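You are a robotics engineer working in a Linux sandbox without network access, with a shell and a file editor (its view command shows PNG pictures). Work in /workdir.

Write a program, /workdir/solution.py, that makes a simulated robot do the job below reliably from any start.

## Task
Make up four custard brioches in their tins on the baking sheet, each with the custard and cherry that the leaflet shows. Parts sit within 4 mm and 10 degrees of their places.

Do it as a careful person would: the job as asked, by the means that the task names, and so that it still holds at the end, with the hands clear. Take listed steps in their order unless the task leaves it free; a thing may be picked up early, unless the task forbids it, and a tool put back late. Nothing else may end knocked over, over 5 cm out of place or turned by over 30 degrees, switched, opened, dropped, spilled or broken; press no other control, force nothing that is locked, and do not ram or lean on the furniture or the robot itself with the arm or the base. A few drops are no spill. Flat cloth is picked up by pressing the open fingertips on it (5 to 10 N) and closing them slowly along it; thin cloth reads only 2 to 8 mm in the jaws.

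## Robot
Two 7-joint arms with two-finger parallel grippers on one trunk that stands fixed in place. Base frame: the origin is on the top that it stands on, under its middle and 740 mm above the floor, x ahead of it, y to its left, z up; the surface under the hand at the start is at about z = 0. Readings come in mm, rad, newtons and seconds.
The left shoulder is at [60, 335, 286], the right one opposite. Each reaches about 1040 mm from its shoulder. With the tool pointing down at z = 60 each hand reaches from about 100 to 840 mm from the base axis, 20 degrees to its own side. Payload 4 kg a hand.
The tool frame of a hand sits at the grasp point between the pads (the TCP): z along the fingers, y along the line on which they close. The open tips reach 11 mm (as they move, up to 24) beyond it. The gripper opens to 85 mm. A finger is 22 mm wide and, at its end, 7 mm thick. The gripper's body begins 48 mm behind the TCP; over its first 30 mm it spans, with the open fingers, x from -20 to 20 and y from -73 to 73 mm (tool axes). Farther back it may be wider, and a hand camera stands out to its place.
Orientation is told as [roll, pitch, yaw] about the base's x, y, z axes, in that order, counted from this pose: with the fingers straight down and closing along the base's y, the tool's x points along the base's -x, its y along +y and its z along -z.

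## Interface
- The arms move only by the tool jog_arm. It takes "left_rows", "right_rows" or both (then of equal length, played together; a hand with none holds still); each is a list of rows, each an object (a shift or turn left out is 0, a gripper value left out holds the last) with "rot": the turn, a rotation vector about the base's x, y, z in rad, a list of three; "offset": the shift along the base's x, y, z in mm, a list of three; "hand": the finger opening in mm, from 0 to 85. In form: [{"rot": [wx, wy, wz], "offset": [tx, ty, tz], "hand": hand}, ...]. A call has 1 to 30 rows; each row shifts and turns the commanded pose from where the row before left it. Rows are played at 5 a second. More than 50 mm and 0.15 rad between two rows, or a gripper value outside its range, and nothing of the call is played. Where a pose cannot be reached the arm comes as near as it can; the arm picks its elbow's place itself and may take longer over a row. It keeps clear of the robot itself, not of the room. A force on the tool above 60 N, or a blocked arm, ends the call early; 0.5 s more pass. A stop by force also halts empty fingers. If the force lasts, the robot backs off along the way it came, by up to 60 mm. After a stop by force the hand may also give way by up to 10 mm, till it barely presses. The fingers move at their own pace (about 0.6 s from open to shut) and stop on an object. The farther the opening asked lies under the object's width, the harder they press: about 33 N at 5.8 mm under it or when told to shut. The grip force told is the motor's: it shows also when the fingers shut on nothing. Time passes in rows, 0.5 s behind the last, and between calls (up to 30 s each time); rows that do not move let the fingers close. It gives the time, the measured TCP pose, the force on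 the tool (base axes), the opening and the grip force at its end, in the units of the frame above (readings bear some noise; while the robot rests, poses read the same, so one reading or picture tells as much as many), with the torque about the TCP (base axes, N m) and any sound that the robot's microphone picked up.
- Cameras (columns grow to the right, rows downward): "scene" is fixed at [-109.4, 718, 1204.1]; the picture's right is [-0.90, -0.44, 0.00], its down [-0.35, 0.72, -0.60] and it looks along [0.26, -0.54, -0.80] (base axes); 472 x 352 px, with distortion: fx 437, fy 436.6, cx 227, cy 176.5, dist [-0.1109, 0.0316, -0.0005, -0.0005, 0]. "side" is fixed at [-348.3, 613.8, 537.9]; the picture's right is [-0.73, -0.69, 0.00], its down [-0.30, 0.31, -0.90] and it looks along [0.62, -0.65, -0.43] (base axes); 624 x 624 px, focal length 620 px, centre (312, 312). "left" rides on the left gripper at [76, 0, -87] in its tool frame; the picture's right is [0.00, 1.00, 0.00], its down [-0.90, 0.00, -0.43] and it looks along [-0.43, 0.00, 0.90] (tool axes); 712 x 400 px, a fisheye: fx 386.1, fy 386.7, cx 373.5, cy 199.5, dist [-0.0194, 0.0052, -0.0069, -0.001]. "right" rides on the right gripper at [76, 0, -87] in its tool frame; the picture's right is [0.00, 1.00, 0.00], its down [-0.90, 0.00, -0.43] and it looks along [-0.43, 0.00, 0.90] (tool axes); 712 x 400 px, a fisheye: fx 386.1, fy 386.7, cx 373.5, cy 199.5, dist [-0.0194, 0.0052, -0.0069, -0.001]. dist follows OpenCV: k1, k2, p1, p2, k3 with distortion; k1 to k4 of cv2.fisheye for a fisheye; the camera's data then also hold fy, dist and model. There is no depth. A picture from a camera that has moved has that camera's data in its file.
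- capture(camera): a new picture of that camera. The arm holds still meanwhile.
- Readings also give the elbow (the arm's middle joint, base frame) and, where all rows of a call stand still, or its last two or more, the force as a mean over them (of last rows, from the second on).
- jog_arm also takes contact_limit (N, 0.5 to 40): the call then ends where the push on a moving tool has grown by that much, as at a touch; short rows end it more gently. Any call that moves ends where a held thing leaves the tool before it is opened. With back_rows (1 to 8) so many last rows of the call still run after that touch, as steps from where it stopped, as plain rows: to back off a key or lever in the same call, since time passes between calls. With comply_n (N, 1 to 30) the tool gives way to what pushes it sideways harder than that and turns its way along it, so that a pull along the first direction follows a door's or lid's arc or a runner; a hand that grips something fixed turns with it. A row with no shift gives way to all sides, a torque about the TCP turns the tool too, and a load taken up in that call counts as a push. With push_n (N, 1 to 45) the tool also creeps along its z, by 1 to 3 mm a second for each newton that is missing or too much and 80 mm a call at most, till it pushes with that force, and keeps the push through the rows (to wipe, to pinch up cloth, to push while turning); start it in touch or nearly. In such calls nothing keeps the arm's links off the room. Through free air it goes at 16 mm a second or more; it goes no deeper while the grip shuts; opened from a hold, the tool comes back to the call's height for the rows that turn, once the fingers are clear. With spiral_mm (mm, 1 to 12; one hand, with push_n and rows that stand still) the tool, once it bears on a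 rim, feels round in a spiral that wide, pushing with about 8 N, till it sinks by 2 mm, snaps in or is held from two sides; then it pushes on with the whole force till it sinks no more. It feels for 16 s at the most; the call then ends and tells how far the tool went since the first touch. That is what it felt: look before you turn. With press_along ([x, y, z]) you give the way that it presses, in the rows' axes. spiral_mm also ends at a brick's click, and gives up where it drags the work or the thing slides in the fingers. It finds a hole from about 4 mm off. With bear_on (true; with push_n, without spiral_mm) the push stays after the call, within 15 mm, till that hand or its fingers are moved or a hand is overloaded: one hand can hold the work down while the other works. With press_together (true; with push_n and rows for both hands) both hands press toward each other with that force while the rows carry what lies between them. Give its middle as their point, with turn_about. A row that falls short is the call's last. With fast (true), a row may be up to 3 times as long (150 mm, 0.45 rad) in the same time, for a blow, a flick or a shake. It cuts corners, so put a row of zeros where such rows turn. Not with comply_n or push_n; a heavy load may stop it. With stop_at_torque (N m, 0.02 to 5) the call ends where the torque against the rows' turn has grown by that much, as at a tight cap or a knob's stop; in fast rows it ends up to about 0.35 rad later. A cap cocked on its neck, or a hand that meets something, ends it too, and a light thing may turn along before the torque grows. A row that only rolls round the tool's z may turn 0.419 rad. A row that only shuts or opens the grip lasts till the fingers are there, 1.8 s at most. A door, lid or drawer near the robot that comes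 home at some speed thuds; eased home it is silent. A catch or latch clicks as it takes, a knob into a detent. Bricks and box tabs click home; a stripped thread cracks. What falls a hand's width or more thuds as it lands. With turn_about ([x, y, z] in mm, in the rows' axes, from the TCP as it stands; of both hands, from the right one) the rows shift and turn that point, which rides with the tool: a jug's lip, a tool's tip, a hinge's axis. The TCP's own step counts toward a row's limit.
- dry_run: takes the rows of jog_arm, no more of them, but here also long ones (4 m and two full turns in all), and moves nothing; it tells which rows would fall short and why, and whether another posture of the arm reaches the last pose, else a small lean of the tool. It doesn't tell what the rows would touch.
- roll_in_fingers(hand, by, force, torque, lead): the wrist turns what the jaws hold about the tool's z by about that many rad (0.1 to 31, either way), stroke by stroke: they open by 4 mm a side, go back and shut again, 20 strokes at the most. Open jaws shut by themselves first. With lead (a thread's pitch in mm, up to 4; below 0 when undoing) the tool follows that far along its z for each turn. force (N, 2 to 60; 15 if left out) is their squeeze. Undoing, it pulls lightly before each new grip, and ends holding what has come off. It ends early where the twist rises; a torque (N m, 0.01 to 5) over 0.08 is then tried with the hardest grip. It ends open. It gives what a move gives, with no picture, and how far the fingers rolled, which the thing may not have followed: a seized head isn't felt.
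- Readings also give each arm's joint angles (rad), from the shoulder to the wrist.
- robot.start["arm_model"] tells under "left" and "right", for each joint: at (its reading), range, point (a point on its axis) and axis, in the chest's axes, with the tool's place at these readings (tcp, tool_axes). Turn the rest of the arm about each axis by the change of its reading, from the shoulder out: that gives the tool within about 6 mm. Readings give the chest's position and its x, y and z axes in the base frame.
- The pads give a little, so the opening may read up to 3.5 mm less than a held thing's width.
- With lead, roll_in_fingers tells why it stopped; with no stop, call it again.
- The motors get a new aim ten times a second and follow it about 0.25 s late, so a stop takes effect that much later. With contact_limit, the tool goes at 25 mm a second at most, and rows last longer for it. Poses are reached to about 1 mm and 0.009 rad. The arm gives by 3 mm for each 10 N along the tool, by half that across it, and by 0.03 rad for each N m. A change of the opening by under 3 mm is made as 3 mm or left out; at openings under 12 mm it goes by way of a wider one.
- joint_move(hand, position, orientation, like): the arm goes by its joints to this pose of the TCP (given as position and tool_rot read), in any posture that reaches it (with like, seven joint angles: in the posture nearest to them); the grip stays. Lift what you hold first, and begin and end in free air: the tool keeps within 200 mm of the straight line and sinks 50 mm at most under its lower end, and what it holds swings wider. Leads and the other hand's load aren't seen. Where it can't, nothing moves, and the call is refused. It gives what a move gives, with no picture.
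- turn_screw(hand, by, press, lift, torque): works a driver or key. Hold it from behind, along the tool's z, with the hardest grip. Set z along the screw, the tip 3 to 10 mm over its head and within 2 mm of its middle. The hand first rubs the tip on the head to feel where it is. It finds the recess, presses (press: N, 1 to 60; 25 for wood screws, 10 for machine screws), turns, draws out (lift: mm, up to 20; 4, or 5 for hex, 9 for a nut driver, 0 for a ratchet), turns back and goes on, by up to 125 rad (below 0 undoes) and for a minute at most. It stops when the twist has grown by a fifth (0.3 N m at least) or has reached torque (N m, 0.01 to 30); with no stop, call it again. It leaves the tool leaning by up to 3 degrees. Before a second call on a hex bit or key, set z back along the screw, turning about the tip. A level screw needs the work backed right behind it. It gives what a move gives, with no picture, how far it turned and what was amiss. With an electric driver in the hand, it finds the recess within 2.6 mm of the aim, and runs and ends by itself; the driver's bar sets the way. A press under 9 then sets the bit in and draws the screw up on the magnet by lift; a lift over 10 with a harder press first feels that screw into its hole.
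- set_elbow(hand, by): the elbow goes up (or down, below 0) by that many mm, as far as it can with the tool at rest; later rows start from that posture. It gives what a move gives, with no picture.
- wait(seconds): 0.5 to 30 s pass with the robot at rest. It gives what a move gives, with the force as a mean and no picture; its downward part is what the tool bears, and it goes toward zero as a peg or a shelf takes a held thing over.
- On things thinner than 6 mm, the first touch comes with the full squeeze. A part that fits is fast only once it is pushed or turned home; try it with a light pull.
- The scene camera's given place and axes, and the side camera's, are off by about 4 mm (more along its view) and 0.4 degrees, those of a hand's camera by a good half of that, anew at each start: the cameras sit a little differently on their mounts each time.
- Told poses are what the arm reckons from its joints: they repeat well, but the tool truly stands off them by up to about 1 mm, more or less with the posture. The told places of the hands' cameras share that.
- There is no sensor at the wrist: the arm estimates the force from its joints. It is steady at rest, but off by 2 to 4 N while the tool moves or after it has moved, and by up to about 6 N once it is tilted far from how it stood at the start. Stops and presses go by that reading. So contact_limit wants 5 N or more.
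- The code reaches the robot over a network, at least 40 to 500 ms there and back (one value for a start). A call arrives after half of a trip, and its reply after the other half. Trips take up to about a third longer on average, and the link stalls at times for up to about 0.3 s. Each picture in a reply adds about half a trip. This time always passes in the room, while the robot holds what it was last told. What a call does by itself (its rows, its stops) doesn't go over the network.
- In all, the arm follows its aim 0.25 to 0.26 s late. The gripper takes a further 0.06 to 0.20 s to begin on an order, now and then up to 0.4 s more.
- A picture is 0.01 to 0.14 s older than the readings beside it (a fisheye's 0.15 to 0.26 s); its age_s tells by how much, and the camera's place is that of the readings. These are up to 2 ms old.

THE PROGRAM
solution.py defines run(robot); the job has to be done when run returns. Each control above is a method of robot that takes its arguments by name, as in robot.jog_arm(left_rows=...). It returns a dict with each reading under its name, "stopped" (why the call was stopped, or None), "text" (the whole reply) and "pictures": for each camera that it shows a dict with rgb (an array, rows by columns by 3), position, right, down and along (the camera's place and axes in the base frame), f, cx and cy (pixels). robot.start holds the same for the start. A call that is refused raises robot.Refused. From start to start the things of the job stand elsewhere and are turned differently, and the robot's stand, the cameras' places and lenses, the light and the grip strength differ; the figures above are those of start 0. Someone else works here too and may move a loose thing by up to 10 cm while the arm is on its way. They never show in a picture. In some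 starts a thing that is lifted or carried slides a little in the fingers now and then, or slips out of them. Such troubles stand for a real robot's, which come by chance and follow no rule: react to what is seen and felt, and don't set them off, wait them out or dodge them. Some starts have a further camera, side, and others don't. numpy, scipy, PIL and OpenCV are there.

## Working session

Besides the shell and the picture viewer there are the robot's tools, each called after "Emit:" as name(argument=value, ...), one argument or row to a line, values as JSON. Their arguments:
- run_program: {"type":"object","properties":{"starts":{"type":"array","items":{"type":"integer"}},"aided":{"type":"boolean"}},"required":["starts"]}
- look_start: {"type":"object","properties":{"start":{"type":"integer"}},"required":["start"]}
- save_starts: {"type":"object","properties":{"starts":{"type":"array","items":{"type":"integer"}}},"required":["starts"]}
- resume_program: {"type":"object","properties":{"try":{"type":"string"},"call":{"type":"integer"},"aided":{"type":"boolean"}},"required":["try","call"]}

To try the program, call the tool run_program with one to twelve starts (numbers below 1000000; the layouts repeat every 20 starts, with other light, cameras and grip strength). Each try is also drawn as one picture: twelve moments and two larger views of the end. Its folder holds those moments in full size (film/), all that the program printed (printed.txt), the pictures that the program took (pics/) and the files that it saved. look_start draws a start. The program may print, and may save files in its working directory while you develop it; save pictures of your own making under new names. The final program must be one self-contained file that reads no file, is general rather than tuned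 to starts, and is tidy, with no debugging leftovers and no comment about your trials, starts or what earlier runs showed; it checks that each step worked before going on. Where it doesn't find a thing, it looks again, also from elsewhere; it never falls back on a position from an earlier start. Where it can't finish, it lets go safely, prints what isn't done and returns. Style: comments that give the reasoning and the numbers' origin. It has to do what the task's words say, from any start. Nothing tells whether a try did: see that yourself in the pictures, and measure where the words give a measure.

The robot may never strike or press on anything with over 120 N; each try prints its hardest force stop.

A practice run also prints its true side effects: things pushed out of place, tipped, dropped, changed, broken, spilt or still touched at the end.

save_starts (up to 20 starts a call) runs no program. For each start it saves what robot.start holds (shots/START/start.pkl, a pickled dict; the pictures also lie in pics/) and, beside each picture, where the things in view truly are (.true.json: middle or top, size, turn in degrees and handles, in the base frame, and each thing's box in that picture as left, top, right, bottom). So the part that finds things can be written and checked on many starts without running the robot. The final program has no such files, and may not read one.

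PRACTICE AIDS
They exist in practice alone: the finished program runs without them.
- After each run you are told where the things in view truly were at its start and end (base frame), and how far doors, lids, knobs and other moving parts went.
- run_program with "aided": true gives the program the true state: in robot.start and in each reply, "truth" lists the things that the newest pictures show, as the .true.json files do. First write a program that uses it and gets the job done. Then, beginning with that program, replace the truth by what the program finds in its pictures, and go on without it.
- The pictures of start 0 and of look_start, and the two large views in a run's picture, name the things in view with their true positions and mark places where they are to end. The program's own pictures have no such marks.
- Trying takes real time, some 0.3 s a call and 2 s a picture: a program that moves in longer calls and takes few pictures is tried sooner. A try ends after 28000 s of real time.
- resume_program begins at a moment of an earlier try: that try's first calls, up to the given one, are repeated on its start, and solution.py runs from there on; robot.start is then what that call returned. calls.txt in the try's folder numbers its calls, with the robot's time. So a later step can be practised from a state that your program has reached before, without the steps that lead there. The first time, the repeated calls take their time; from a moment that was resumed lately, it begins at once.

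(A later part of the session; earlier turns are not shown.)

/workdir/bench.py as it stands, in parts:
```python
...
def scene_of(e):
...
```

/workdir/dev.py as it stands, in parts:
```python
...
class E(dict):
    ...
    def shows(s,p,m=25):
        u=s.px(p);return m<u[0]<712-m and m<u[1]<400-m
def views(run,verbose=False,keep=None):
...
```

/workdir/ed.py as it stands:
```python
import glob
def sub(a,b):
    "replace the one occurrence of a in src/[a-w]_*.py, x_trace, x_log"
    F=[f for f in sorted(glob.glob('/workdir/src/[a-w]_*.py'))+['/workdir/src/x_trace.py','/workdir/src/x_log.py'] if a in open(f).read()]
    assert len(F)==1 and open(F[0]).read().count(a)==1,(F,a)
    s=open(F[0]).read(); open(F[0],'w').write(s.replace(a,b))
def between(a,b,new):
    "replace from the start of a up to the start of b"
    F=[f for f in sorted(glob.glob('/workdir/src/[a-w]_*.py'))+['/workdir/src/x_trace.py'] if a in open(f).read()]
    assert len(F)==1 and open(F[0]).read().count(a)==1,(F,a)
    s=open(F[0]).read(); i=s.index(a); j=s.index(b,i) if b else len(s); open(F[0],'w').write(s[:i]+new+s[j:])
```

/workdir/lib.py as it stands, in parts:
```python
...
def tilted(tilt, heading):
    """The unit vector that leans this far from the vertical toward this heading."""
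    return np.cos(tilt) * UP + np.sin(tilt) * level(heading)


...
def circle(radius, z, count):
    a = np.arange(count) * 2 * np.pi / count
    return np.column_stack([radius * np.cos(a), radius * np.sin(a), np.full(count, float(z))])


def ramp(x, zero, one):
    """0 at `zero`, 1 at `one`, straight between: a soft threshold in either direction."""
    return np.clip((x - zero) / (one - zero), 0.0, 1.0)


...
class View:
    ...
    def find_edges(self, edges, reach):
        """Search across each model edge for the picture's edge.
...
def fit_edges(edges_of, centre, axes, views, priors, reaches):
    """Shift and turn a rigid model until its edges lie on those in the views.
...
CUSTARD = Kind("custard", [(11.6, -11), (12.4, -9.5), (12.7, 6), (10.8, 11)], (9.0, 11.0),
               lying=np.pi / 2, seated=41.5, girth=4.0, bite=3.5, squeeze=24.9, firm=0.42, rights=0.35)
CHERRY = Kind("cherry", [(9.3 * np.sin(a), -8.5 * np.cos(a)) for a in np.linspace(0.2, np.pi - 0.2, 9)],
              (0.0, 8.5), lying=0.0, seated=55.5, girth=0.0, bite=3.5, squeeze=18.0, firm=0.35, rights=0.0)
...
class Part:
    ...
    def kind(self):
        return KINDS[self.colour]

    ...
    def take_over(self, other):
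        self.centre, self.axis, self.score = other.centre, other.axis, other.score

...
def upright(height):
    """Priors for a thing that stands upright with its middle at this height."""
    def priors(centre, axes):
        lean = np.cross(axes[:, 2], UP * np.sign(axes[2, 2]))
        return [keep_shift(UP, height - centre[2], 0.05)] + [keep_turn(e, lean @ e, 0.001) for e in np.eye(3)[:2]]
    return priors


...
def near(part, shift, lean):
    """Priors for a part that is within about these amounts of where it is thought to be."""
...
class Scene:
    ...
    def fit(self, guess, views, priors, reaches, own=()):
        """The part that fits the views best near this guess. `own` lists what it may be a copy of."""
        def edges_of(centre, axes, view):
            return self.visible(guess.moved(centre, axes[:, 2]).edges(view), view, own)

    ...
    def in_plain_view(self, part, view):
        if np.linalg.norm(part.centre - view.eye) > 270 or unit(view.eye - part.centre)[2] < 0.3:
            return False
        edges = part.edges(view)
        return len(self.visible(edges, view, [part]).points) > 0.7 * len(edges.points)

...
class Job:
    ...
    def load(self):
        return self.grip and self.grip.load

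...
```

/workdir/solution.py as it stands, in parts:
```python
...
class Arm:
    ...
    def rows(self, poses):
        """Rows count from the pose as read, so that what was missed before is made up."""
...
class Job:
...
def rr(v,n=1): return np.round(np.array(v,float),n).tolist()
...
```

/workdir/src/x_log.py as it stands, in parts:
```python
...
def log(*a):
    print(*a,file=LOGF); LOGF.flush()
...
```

```bash
cd /workdir && python3 - <<'E'
from ed import sub,between
between('''    Returns the centre, the axes and, for each view, the edge length seen''','''        known = np.array([[*row''','''    Returns the centre, the axes and the share of the edges that was found.
    """
    for reach in reaches:
        finds = []
        for view in views:
            edges = edges_of(centre, axes, view)
            if len(edges.points) >= 8:
                finds.append((np.hstack([edges.normals, np.cross(edges.points - centre, edges.normals)]),
                              *view.find_edges(edges, reach)))
        if not finds:
            return centre, axes, 0.0
        slope, offset, strength, grain = map(np.concatenate, zip(*finds))
''')
between('''    seen = np.bincount(owner, minlength''','''

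def keep_shift''','''    # Two long lines, like the board's edge and the leaflet's foot, fit half of almost any outline.
    # So the edges that face each level way have to show, at least half as well as the whole.
    facing = (slope[:, :3] @ circle(1.0, 0.0, 14).T) ** 2
    BAL.append((found.sum() / max(len(found), 16), np.min((found @ facing + 0.5) / (facing.sum(axis=0) + 1))))
    return centre, axes, min(found.sum() / max(len(found), 16), 200 * np.min((found @ facing + 0.5) / (facing.sum(axis=0) + 1)))
BAL=[]
''')
sub('''    centre, turned, _, found = max(fits, key=lambda f: f[3][0])''','''    centre, turned, score = max(fits, key=lambda fit: fit[2])''')
sub('''as_rotvec()), found[0]''','''as_rotvec()), score''')
sub('''        centre, axes, seen, found = fit_edges(self._sheet_edges, start.centre, start.axes, views, priors, reaches)
        score = seen @ found / max(seen.sum(), 20)
''','''        centre, axes, score = fit_edges(self._sheet_edges, start.centre, start.axes, views, priors, reaches)
''')
sub('''        centre, axes, seen, found = fit_edges(edges_of, guess.centre''','''        centre, axes, score = fit_edges(edges_of, guess.centre''')
sub('''seen @ found / max(seen.sum(), 16) * ramp(fill''','''score * ramp(fill''')
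E
cat > t32.py <<'E'
from dev import *
import lib
from bench import scene_of
from multiprocessing import Pool
import sys
def one(run):
    R=[]
    L=views(run,keep=lambda e:e['truth'])
    for e in L[::2]:
        sc=scene_of(e);v=e['v']
        for p in sc.loose:
            seated=abs(p.centre[2]-16.5-p.kind.seated)<.1
            held=np.linalg.norm(p.centre-v.tool_at)<35
            if (p.t['tilt']>3 and p.kind is not CHERRY) or not(held or seated or abs(p.centre[2]-12-p.kind.half)<.1) or not sc.in_plain_view(p,v) and not held: continue
            if any(q is not p and np.linalg.norm((q.centre-p.centre)[:2])<8 and q.centre[2]>p.centre[2] for q in sc.loose): continue
            lib.BAL.clear()
            f=sc.fit(p,[v],near(p,4,.1) if held else upright(p.centre[2]),(5,4,3,2,1.5,1.5),[p])
            if lib.BAL: R.append((p.colour+('*' if seated else '^' if held else ''),*lib.BAL[-1]))
    return R
if __name__=='__main__':
    R=sum(Pool(2).map(one,sorted(glob.glob('runs/020*'))),[])
    for c in sorted({r[0] for r in R}):
        s=np.array([r[1:3] for r in R if r[0]==c])
        print('%-11s n%3d score'%(c,len(s)),np.percentile(s[:,0],(0,5,50)).round(2),'worst',np.percentile(s[:,1],(0,5,50)).round(2),'ratio',np.percentile(s[:,1]/s[:,0],(0,5,50)).round(2))
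    for run,p,t,az in (('504',(487.7,-356.2,33.2),64,0),('516',(498.8,82,20.6),38,-4),('519',(499.1,-126.9,21.1),43,0)):
        L=views('runs/020_start'+run)
        part=Part('silver',np.array(p),tilted(np.radians(t),np.radians(az)))
        c=[e for e in L if e.shows(p,60)]
        c.sort(key=lambda e:np.linalg.norm(e.eye-p));o=[]
        for e in c[:10]:
            lib.BAL.clear();scene_of(e).fit(part,[e['v']],near(part,(5,5,1),.1),(10,4,3,2,1.5,1.5));o+=['%.2f/%.2f'%b for b in lib.BAL]
        print(o)
E
python3 t32.py
```

```text
black       n 29 score [0.47 0.53 0.7 ] worst [0.39 0.44 0.65] ratio [0.81 0.82 0.93]
black*      n 74 score [0.52 0.56 0.7 ] worst [0.45 0.49 0.66] ratio [0.83 0.86 0.93]
black^      n  9 score [0.67 0.67 0.73] worst [0.62 0.63 0.71] ratio [0.94 0.94 0.95]
chocolate   n 30 score [0.52 0.56 0.71] worst [0.44 0.49 0.64] ratio [0.75 0.85 0.92]
chocolate*  n 60 score [0.18 0.23 0.57] worst [0.16 0.2  0.5 ] ratio [0.69 0.78 0.87]
chocolate^  n 12 score [0.64 0.64 0.67] worst [0.55 0.55 0.6 ] ratio [0.86 0.86 0.87]
dough       n 49 score [0.62 0.69 0.79] worst [0.51 0.62 0.78] ratio [0.82 0.9  0.98]
dough*      n162 score [0.68 0.72 0.8 ] worst [0.59 0.69 0.78] ratio [0.87 0.94 0.98]
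dough^      n 25 score [0.53 0.55 0.65] worst [0.39 0.44 0.56] ratio [0.71 0.74 0.9 ]
green       n 81 score [0.75 0.93 0.96] worst [0.68 0.83 0.91] ratio [0.87 0.9  0.95]
green*      n 26 score [0.93 0.93 0.96] worst [0.85 0.88 0.92] ratio [0.91 0.93 0.96]
green^      n  5 score [0.92 0.93 0.96] worst [0.88 0.89 0.92] ratio [0.95 0.95 0.96]
red         n106 score [0.68 0.92 0.95] worst [0.59 0.85 0.9 ] ratio [0.86 0.92 0.95]
red*        n 58 score [0.74 0.8  0.95] worst [0.58 0.67 0.9 ] ratio [0.79 0.83 0.96]
red^        n 13 score [0.82 0.87 0.91] worst [0.76 0.81 0.88] ratio [0.91 0.92 0.96]
silver      n 21 score [0.57 0.61 0.68] worst [0.54 0.56 0.64] ratio [0.88 0.9  0.94]
silver*     n 94 score [0.55 0.61 0.7 ] worst [0.52 0.57 0.66] ratio [0.87 0.9  0.95]
silver^     n  9 score [0.58 0.6  0.66] worst [0.55 0.57 0.62] ratio [0.91 0.91 0.94]
vanilla     n 39 score [0.85 0.85 0.89] worst [0.78 0.83 0.85] ratio [0.92 0.93 0.96]
vanilla*    n 53 score [0.62 0.71 0.83] worst [0.46 0.65 0.79] ratio [0.73 0.88 0.95]
vanilla^    n 12 score [0.76 0.77 0.82] worst [0.63 0.64 0.75] ratio [0.83 0.83 0.91]
['0.41/0.18', '0.36/0.24', '0.35/0.22', '0.19/0.18', '0.36/0.21', '0.33/0.31']
['0.55/0.22', '0.36/0.19', '0.57/0.11', '0.55/0.14', '0.24/0.18', '0.46/0.11', '0.44/0.19', '0.75/0.55', '0.22/0.12']
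['0.61/0.18', '0.60/0.15', '0.54/0.19', '0.78/0.31', '0.60/0.17', '0.58/0.12', '0.65/0.56', '0.55/0.12', '0.52/0.19', '0.50/0.16']
```

```bash
cd /workdir && python3 - <<'E'
from ed import sub,between
between('''    # So the edges that face each level way have''','''

def keep_shift''','''    # So the edges that face each level way have to show; on real things 0.7 as well as the whole, or more.
    facing = (slope[:, :3] @ circle(1.0, 0.0, 14).T) ** 2
    worst = np.min((found @ facing + 0.5) / (facing.sum(axis=0) + 1))
    return centre, axes, min(found.sum() / max(len(found), 16), 1.5 * worst)
''')
E
sed -n 270,312p src/b_view.py; sed -n 232,243p runs/020_start516/log.txt | cut -c1-260; cat t9.py tt.py
```

```text
    normals = unit(np.cross(tangents, points - eye))
    return normals * np.where(np.sum(normals * outward, axis=1) < 0, -1, 1)[:, None]


def fit_edges(edges_of, centre, axes, views, priors, reaches):
    """Shift and turn a rigid model until its edges lie on those in the views.

    `edges_of(centre, axes, view)` gives the visible edges; `priors(centre, axes)` gives what else is
    known, as rows (six slopes, wanted change, tolerance). `reaches` are the shrinking search widths.
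    Returns the centre, the axes and the share of the edges that was found.
    """
    for reach in reaches:
        finds = []
        for view in views:
            edges = edges_of(centre, axes, view)
            if len(edges.points) >= 8:
                finds.append((np.hstack([edges.normals, np.cross(edges.points - centre, edges.normals)]),
                              *view.find_edges(edges, reach)))
        if not finds:
            return centre, axes, 0.0
        slope, offset, strength, grain = map(np.concatenate, zip(*finds))
        known = np.array([[*row, want] / np.float64(tolerance) for row, want, tolerance in priors(centre, axes)])
        noise = 0.35 + 0.8 * grain  # flutes and lumps, plus most of a pixel
        move = np.zeros(6)
        for _ in range(4):
            miss = (offset - slope @ move) / np.maximum(noise, reach / 3)
            weight = strength / (1 + miss ** 2) ** 2 / noise ** 2 / 3  # neighbours err alike in threes
            normal = slope.T @ (slope * weight[:, None]) + known[:, :6].T @ known[:, :6]
            move = np.linalg.solve(normal + np.diag([1e-3] * 3 + [2.0] * 3),
                                   slope.T @ (weight * offset) + known[:, :6].T @ known[:, 6])
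        centre, axes = centre + move[:3], turn(move[3:]) @ axes
    found = strength * np.exp(-0.5 * ((offset - slope @ move) / noise) ** 2)
    # Two long lines, like the board's edge and the leaflet's foot, fit half of almost any outline.
    # So the edges that face each level way have to show; on real things 0.7 as well as the whole, or more.
    facing = (slope[:, :3] @ circle(1.0, 0.0, 14).T) ** 2
    worst = np.min((found @ facing + 0.5) / (facing.sum(axis=0) + 1))
    return centre, axes, min(found.sum() / max(len(found), 16), 1.5 * worst)


def keep_shift(direction, change, tolerance):
    return [*direction, 0, 0, 0], change, tolerance


   check_top -> True chocolate custard n1 off [-0.4, -0.5] s0.58 tilt 0.0 s0.58 [true err [-0.2, 0.4, -0.0] tilt 0]
#481 t574 advance 3
 #481 t574 take chocolate custard@[384.1, -502.5, 11.0] t0 az-151 s0.84 chocolate custard@[269.3, -41.2, 58.0] t0 az0 s0.00 True
   refresh -> chocolate custard@[385.3, -503.0, 11.0] t0 az124 s0.87 [true err [1.3, -2.0, -0.0] tilt 180] lacking {'silver': -1}
   tell_ends -> chocolate custard@[385.3, -503.0, 11.0] t179 az-55 s0.87 [true err [1.3, -2.0, -0.0] tilt 180] -0.01/-0.90
  #485 t580 examine chocolate custard@[385.3, -503.0, 11.0] t179 az-55 s0.87
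    refresh -> chocolate custard@[383.8, -502.1, 11.0] t179 az-21 s0.79 [true err [-0.2, -1.1, -0.0] tilt 180] lacking {'silver': -1}
    tell_ends -> chocolate custard@[384.3, -502.2, 11.0] t179 az-1 s0.78 [true err [0.3, -1.2, 0.0] tilt 180] -0.05/-0.91 -0.05/-0.97 0.00/-0.92
   examine -> chocolate custard@[384.3, -502.2, 11.0] t179 az-1 s0.78 [true err [0.3, -1.2, 0.0] tilt 180]
   refresh -> chocolate custard@[384.0, -502.5, 11.0] t0 az-106 s0.74 [true err [0.0, -1.5, -0.0] tilt 180] lacking {'silver': -1}
   refresh -> chocolate custard@[384.5, -503.7, 11.0] t0 az156 s0.85 [true err [0.5, -2.7, -0.0] tilt 180] lacking {'silver': -1}
  #503 t600 close_on chocolate custard@[384.5, -503.7, 11.0] t0 az156 s0.85 right [384.49, -506.71, 35.02, -1.57, 0.15] o51 c0.8
from tt import *
import sys
for run in (sorted(glob.glob('runs/007_start*'))+RUNS)[int(sys.argv[1])::2]:
    L=[e for e in views(run) if e['tag'].startswith('survey')];V=[e['v'] for e in L]
    S=Scene();t=time.time();ok=S.find_furniture(V);t1=time.time()
    T={ (x['name'],tuple(x['centre'])):x for e in L for x in e['truth']};T=list(T.values())
    sh=[x for x in T if 'sheet' in x['name']][0]
    f=lambda s:'%s %.1f %s'%(s.centre[:2].round(1),np.degrees(s.heading),s.half.round(1))
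    print(run[-3:],ok,'board',(S.board.centre-sh['centre'])[:2].round(1),S.board.half.round(),'sheet',(S.sheet.centre-sh['centre'])[:2].round(1),'leaf',f(S.leaflet),'%.2f'%S.refit_sheet(V,(1.5,)))
    S.search(V,KINDS)
    compare(S,T,len(sys.argv)>2)
# helpers for tests against truth
from dev import *
import os
RUNS=['runs/006_start%d'%k for k in (21,26,28,31,33,36)]
def kind_of(n):
    if 'tin' in n: return TIN,n.split()[0]
    if 'dough' in n: return DOUGH,'dough'
    if 'custard' in n: return CUSTARD,n.split()[1]
    if 'cherry' in n: return CHERRY,n.split()[0]
    return None,None
def truths(T):
    out=[]
    for t in T:
        k,c=kind_of(t['name'])
        if k: 
            p=Part(c,np.array(t['centre'],float),UP.copy()); p.t=t
            if t['tilt']==0: p.centre[2]=t['foot_top_z'][0]+k.half
            out.append(p)
    return out
def compare(S,T,verbose=True):
    P=truths(T);used=set();bad=0
    for p in P:
        c=[q for q in S.parts if q.colour==p.colour and np.linalg.norm((q.centre-p.centre)[:2])<15]
        if not c: print('   MISSING',p,p.centre,p.t['tilt']);bad+=1;continue
        q=c[0];used.add(q);err=q.centre-p.centre
        odd=np.linalg.norm(err)>2.5 or abs(np.degrees(q.tilt)-p.t['tilt']%180)>8
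        if odd or (verbose and (p.t['tilt'] or q.score<PLAIN[q.colour])): print('   %s %-18s'%('BAD' if odd else '   ',p),p.centre,'err',err.round(1),'tilt %d/%d az %d score %.2f'%(np.degrees(q.tilt),p.t['tilt'],np.degrees(np.arctan2(q.axis[1],q.axis[0])),q.score))
    for q in S.parts:
        if q not in used and not(q.colour=='green' and q.score>.7): print('   EXTRA',q,q.centre.round(),'tilt %d score %.2f'%(np.degrees(q.tilt),q.score))
```

```bash
cd /workdir && python3 - <<'E'
from ed import sub,between
sub('''    def take_over(self, other):
        self.centre, self.axis, self.score = other.centre, other.axis, other.score
''','''    def take_over(self, fit):
        """Go by a newer fit. A custard's outline doesn't tell its ends, so those stay as they were."""
        swapped = self.kind is CUSTARD and fit.axis @ self.axis < -0.5
        self.centre, self.axis, self.score = fit.centre, -fit.axis if swapped else fit.axis, fit.score
''')
sub('''            if part.kind is CUSTARD and found.axis @ part.axis < 0:  # its outline doesn't tell its ends
                found.axis = -found.axis
''','')
E
cat > errs.py <<'E'
# offsets of the finished layers: from the ring and from the part below
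import pickle,sys,glob,re,numpy as np
RINGS=np.array([(-50,50),(50,-50),(50,50),(-50,-50)],float)
REC=2*[("silver","dough","vanilla","red")]+2*[("black","dough","chocolate","green")]
A=[[] for _ in range(4)];B=[[] for _ in range(4)]
for run in sorted(r for a in sys.argv[1:] for r in glob.glob('runs/'+a+'*')):
    L=pickle.load(open(run+'/log.pkl','rb'))
    S=[t for e in L for t in e['truth'] or [] if 'sheet' in t['name']]
    sh=S[-1];a=np.radians((sh['yaw']+45)%90-45);M=np.array([[np.cos(a),-np.sin(a)],[np.sin(a),np.cos(a)]])
    T=[t for e in L[-6:] for t in e['truth'] or []][::-1]
    for k in range(4):
        c=np.array(sh['centre'][:2])+M@RINGS[k];below=c
        for l,col in enumerate(REC[k]):
            m=[t for t in T if col in t['name'] and np.linalg.norm(t['centre'][:2]-c)<20]
            if not m: continue
            p=np.array(m[0]['centre'][:2]);A[l].append(p-c);B[l].append(p-below);below=p
for l in range(4):
    a,b=np.array(A[l]),np.array(B[l])
    print(l,len(a),'ring',np.percentile(np.linalg.norm(a,axis=1),(50,90,100)).round(1),a.mean(0).round(1),'below',np.percentile(np.linalg.norm(b,axis=1),(50,90,100)).round(1),b.mean(0).round(1))
E
python3 errs.py 020; python3 -c "
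import pickle;L=pickle.load(open('runs/020_start501/log.pkl','rb'));print(L[-1]['truth'][:3])"; grep -n -A7 "leave 1 True" runs/020_start501/log.txt | cut -c1-200 | head -40
```

```text
0 48 ring [1.  1.7 2.2] [0.1 0.1] below [1.  1.7 2.2] [0.1 0.1]
1 48 ring [1.  2.1 3.1] [ 0.1 -0.2] below [1.  2.  2.2] [ 0.1 -0.3]
2 48 ring [1.  2.2 2.8] [-0.5 -0.2] below [1.  1.4 2.2] [-0.6  0. ]
3 36 ring [1.  2.2 2.8] [-0.3 -0.2] below [0.  1.  1.4] [0. 0.]
[{'name': 'ringed baking sheet', 'centre': [331.0, -94.0, 19.0], 'size': [220.0, 220.0, 13.0], 'yaw': -91.0, 'tilt': 0, 'foot_top_z': [12.0, 25.0]}, {'name': 'silver fluted tin', 'centre': [282.0, -43.0, 29.0], 'size': [58.0, 58.0, 25.0], 'yaw': 12.0, 'tilt': 0, 'foot_top_z': [16.0, 41.0]}, {'name': 'hollowed dough ball', 'centre': [282.0, -43.0, 39.0], 'size': [49.0, 49.0, 40.0], 'yaw': 98.0, 'tilt': 0, 'foot_top_z': [19.0, 59.0]}]
39: #62 t101 leave 1 True
40-   measure_load -> load [-0.5, 0.0, 23.3] [0.0, -0.0, -1.0] seen [-0.8, 0.4, 23.1] s0.59 w57.6 f20.6 TRUE [0.5, 0.9, 22.6] tilt 1 vs 0
41-   refit_sheet -> 0.65 [332.3, -94.3] -0.7
42-  #67 t106 set_down left [381.17, -144.92, 52.8, 0.0, 0.0] o82 c0.0
43-   set_down -> miss [0.13, -0.48, -0.6, 0.0, -0.0]
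44-   check_top -> True silver tin n1 off [0.1, -0.2] s0.70 tilt 0.0 s0.70 [true err [0.7, -0.1, 0.0] tilt 0]
45-#74 t116 advance 2
46- #74 t116 take black tin@[202.5, 325.6, 24.5] t0 az-25 s0.79 black tin@[382.8, -44.9, 29.0] t0 az0 s0.00 True
--
120: #259 t384 leave 1 True
121-   measure_load -> load [0.0, 0.0, 23.0] [0.01, 0.0, -1.0] seen [-0.2, 0.4, 23.1] s0.60 w46.4 f1.1 TRUE [-1.6, 0.4, 22.8] tilt 0 vs 0
122-   check_top -> True silver tin n1 off [-1.3, 0.9] s0.73 tilt 0.0 s0.73 [true err [-0.8, 0.7, -0.0] tilt 0]
123-  #264 t388 set_down right [381.17, -144.89, 64.51, -0.52, 0.01] o74 c0.3
124-   set_down -> miss [0.33, -0.01, -0.11, -0.0, 0.01]
125-   check_top -> True dough ball n1 off [-0.6, 0.2] s0.78 tilt 0.0 s0.78 [true err [-2.0, 1.1, -0.5] tilt 0]
126-#271 t397 advance 2
127- #271 t397 take dough ball@[318.4, 307.5, 32.0] t0 az147 s0.76 dough ball@[383.3, -45.2, 38.5] t0 az0 s0.00 True
--
191: #420 t585 leave 1 True
192-   measure_load -> load [-0.7, 0.0, 24.7] [0.15, -0.0, -0.99] seen [-0.6, -0.4, 24.7] s0.59 w25.2 f1.1 TRUE [-1.2, -0.4, 24.3] tilt 1 vs 0
193-   check_top -> True dough ball n1 off [3.4, -1.1] s0.79 tilt 0.0 s0.79 [true err [-1.3, 0.5, -0.5] tilt 0]
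194-  #425 t589 set_down right [383.39, -146.69, 85.0, -0.52, 0.15] o51 c0.3
195-   set_down -> miss [-0.09, -0.21, 0.3, 0.0, -0.0]
196-    tell_ends -> vanilla custard@[380.3, -145.2, 58.0] t0 az7 s0.74 [true err [-1.7, 0.8, -0.0] tilt 0] 0.62/+0.91
197-   check_top -> True vanilla custard n1 off [1.9, -0.8] s0.74 tilt 0.0 s0.74 [true err [-1.7, 0.8, -0.0] tilt 0]
198-#431 t596 advance 2
--
281: #602 t819 leave 1 True
282-   measure_load -> load [-0.1, 0.0, 20.1] [-0.15, -0.0, -0.99] seen [0.3, -0.6, 20.3] s0.89 w18.0 f0.6 TRUE [1.3, 0.0, 19.5] tilt 0 vs 0
283-    tell_ends -> vanilla custard@[381.3, -146.5, 58.0] t0 az63 s0.71 [true err [-0.7, -0.5, -0.0] tilt 0] 
284-   check_top -> True vanilla custard n1 off [2.9, -2.0] s0.71 tilt 0.0 s0.71 [true err [-0.7, -0.5, -0.0] tilt 0]
285-  #608 t823 set_down left [378.93, -143.21, 94.87, -1.05, -0.15] o44 c0.4
286-   set_down -> miss [-0.03, -0.99, 0.03, 0.0, -0.0]
287-   check_top -> True red cherry n1 off [3.3, -2.5] s0.95 tilt 0.0 s0.95 [true err [-0.3, -1.0, 0.0] tilt 0]
288-#614 t830 advance 2
```

```bash
cd /workdir; cat build.sh; cat > src/x_drop.py <<'E'

# dev stress: let go of the load now and then, to exercise the recovery
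_job=[]
_init=Job.__init__
def _init2(s,robot):
    _init(s,robot); _job.append(s)
    s.rng=np.random.default_rng(int(abs(robot.start['left_position'][0]*10+robot.start['right_position'][1]*100)))
    s.drop_at=set(s.rng.choice(np.arange(1,19),3,replace=False).tolist()); s.picks=0; s.drop_in=None
    log('drops at',s.drop_at)
Job.__init__=_init2
_co=Job.close_on
def _co2(s,p,g):
    _co(s,p,g); s.picks+=1
    s.drop_in=int(s.rng.integers(0,3)) if s.picks in s.drop_at else None
Job.close_on=_co2
_jog=Arm.jog
def _jog2(s,rows,**o):
    j=_job[0]
    if j.grip and j.drop_in is not None and not o and any(np.linalg.norm(r.get('offset',[0]))>2 for r in rows):
        if j.drop_in==0:
            j.drop_in=None; k=int(j.rng.integers(1,len(rows)+1)); q=j.load.kind.squeeze
            _jog(s,rows[:k]+[{'hand':q+12},{'hand':q}])
            log('      DROP',j.load,rr(s.pose))
            return 'the held thing left the tool'
        j.drop_in-=1
    return _jog(s,rows,**o)
Arm.jog=_jog2
E
./build.sh dev src/x_drop.py; tail -5 solution.py; python3 -c "import solution"
```

```text
#!/bin/bash
# build.sh dev|final
cd /workdir
if [ "$1" = final ]; then cat src/[a-w]_*.py > solution.py; else cat src/[a-w]_*.py src/x_log.py src/x_trace.py $2 > solution.py; fi
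python3 -m py_compile solution.py && wc -l solution.py
2010 solution.py
            log('      DROP',j.load,rr(s.pose))
            return 'the held thing left the tool'
        j.drop_in-=1
    return _jog(s,rows,**o)
Arm.jog=_jog2
```

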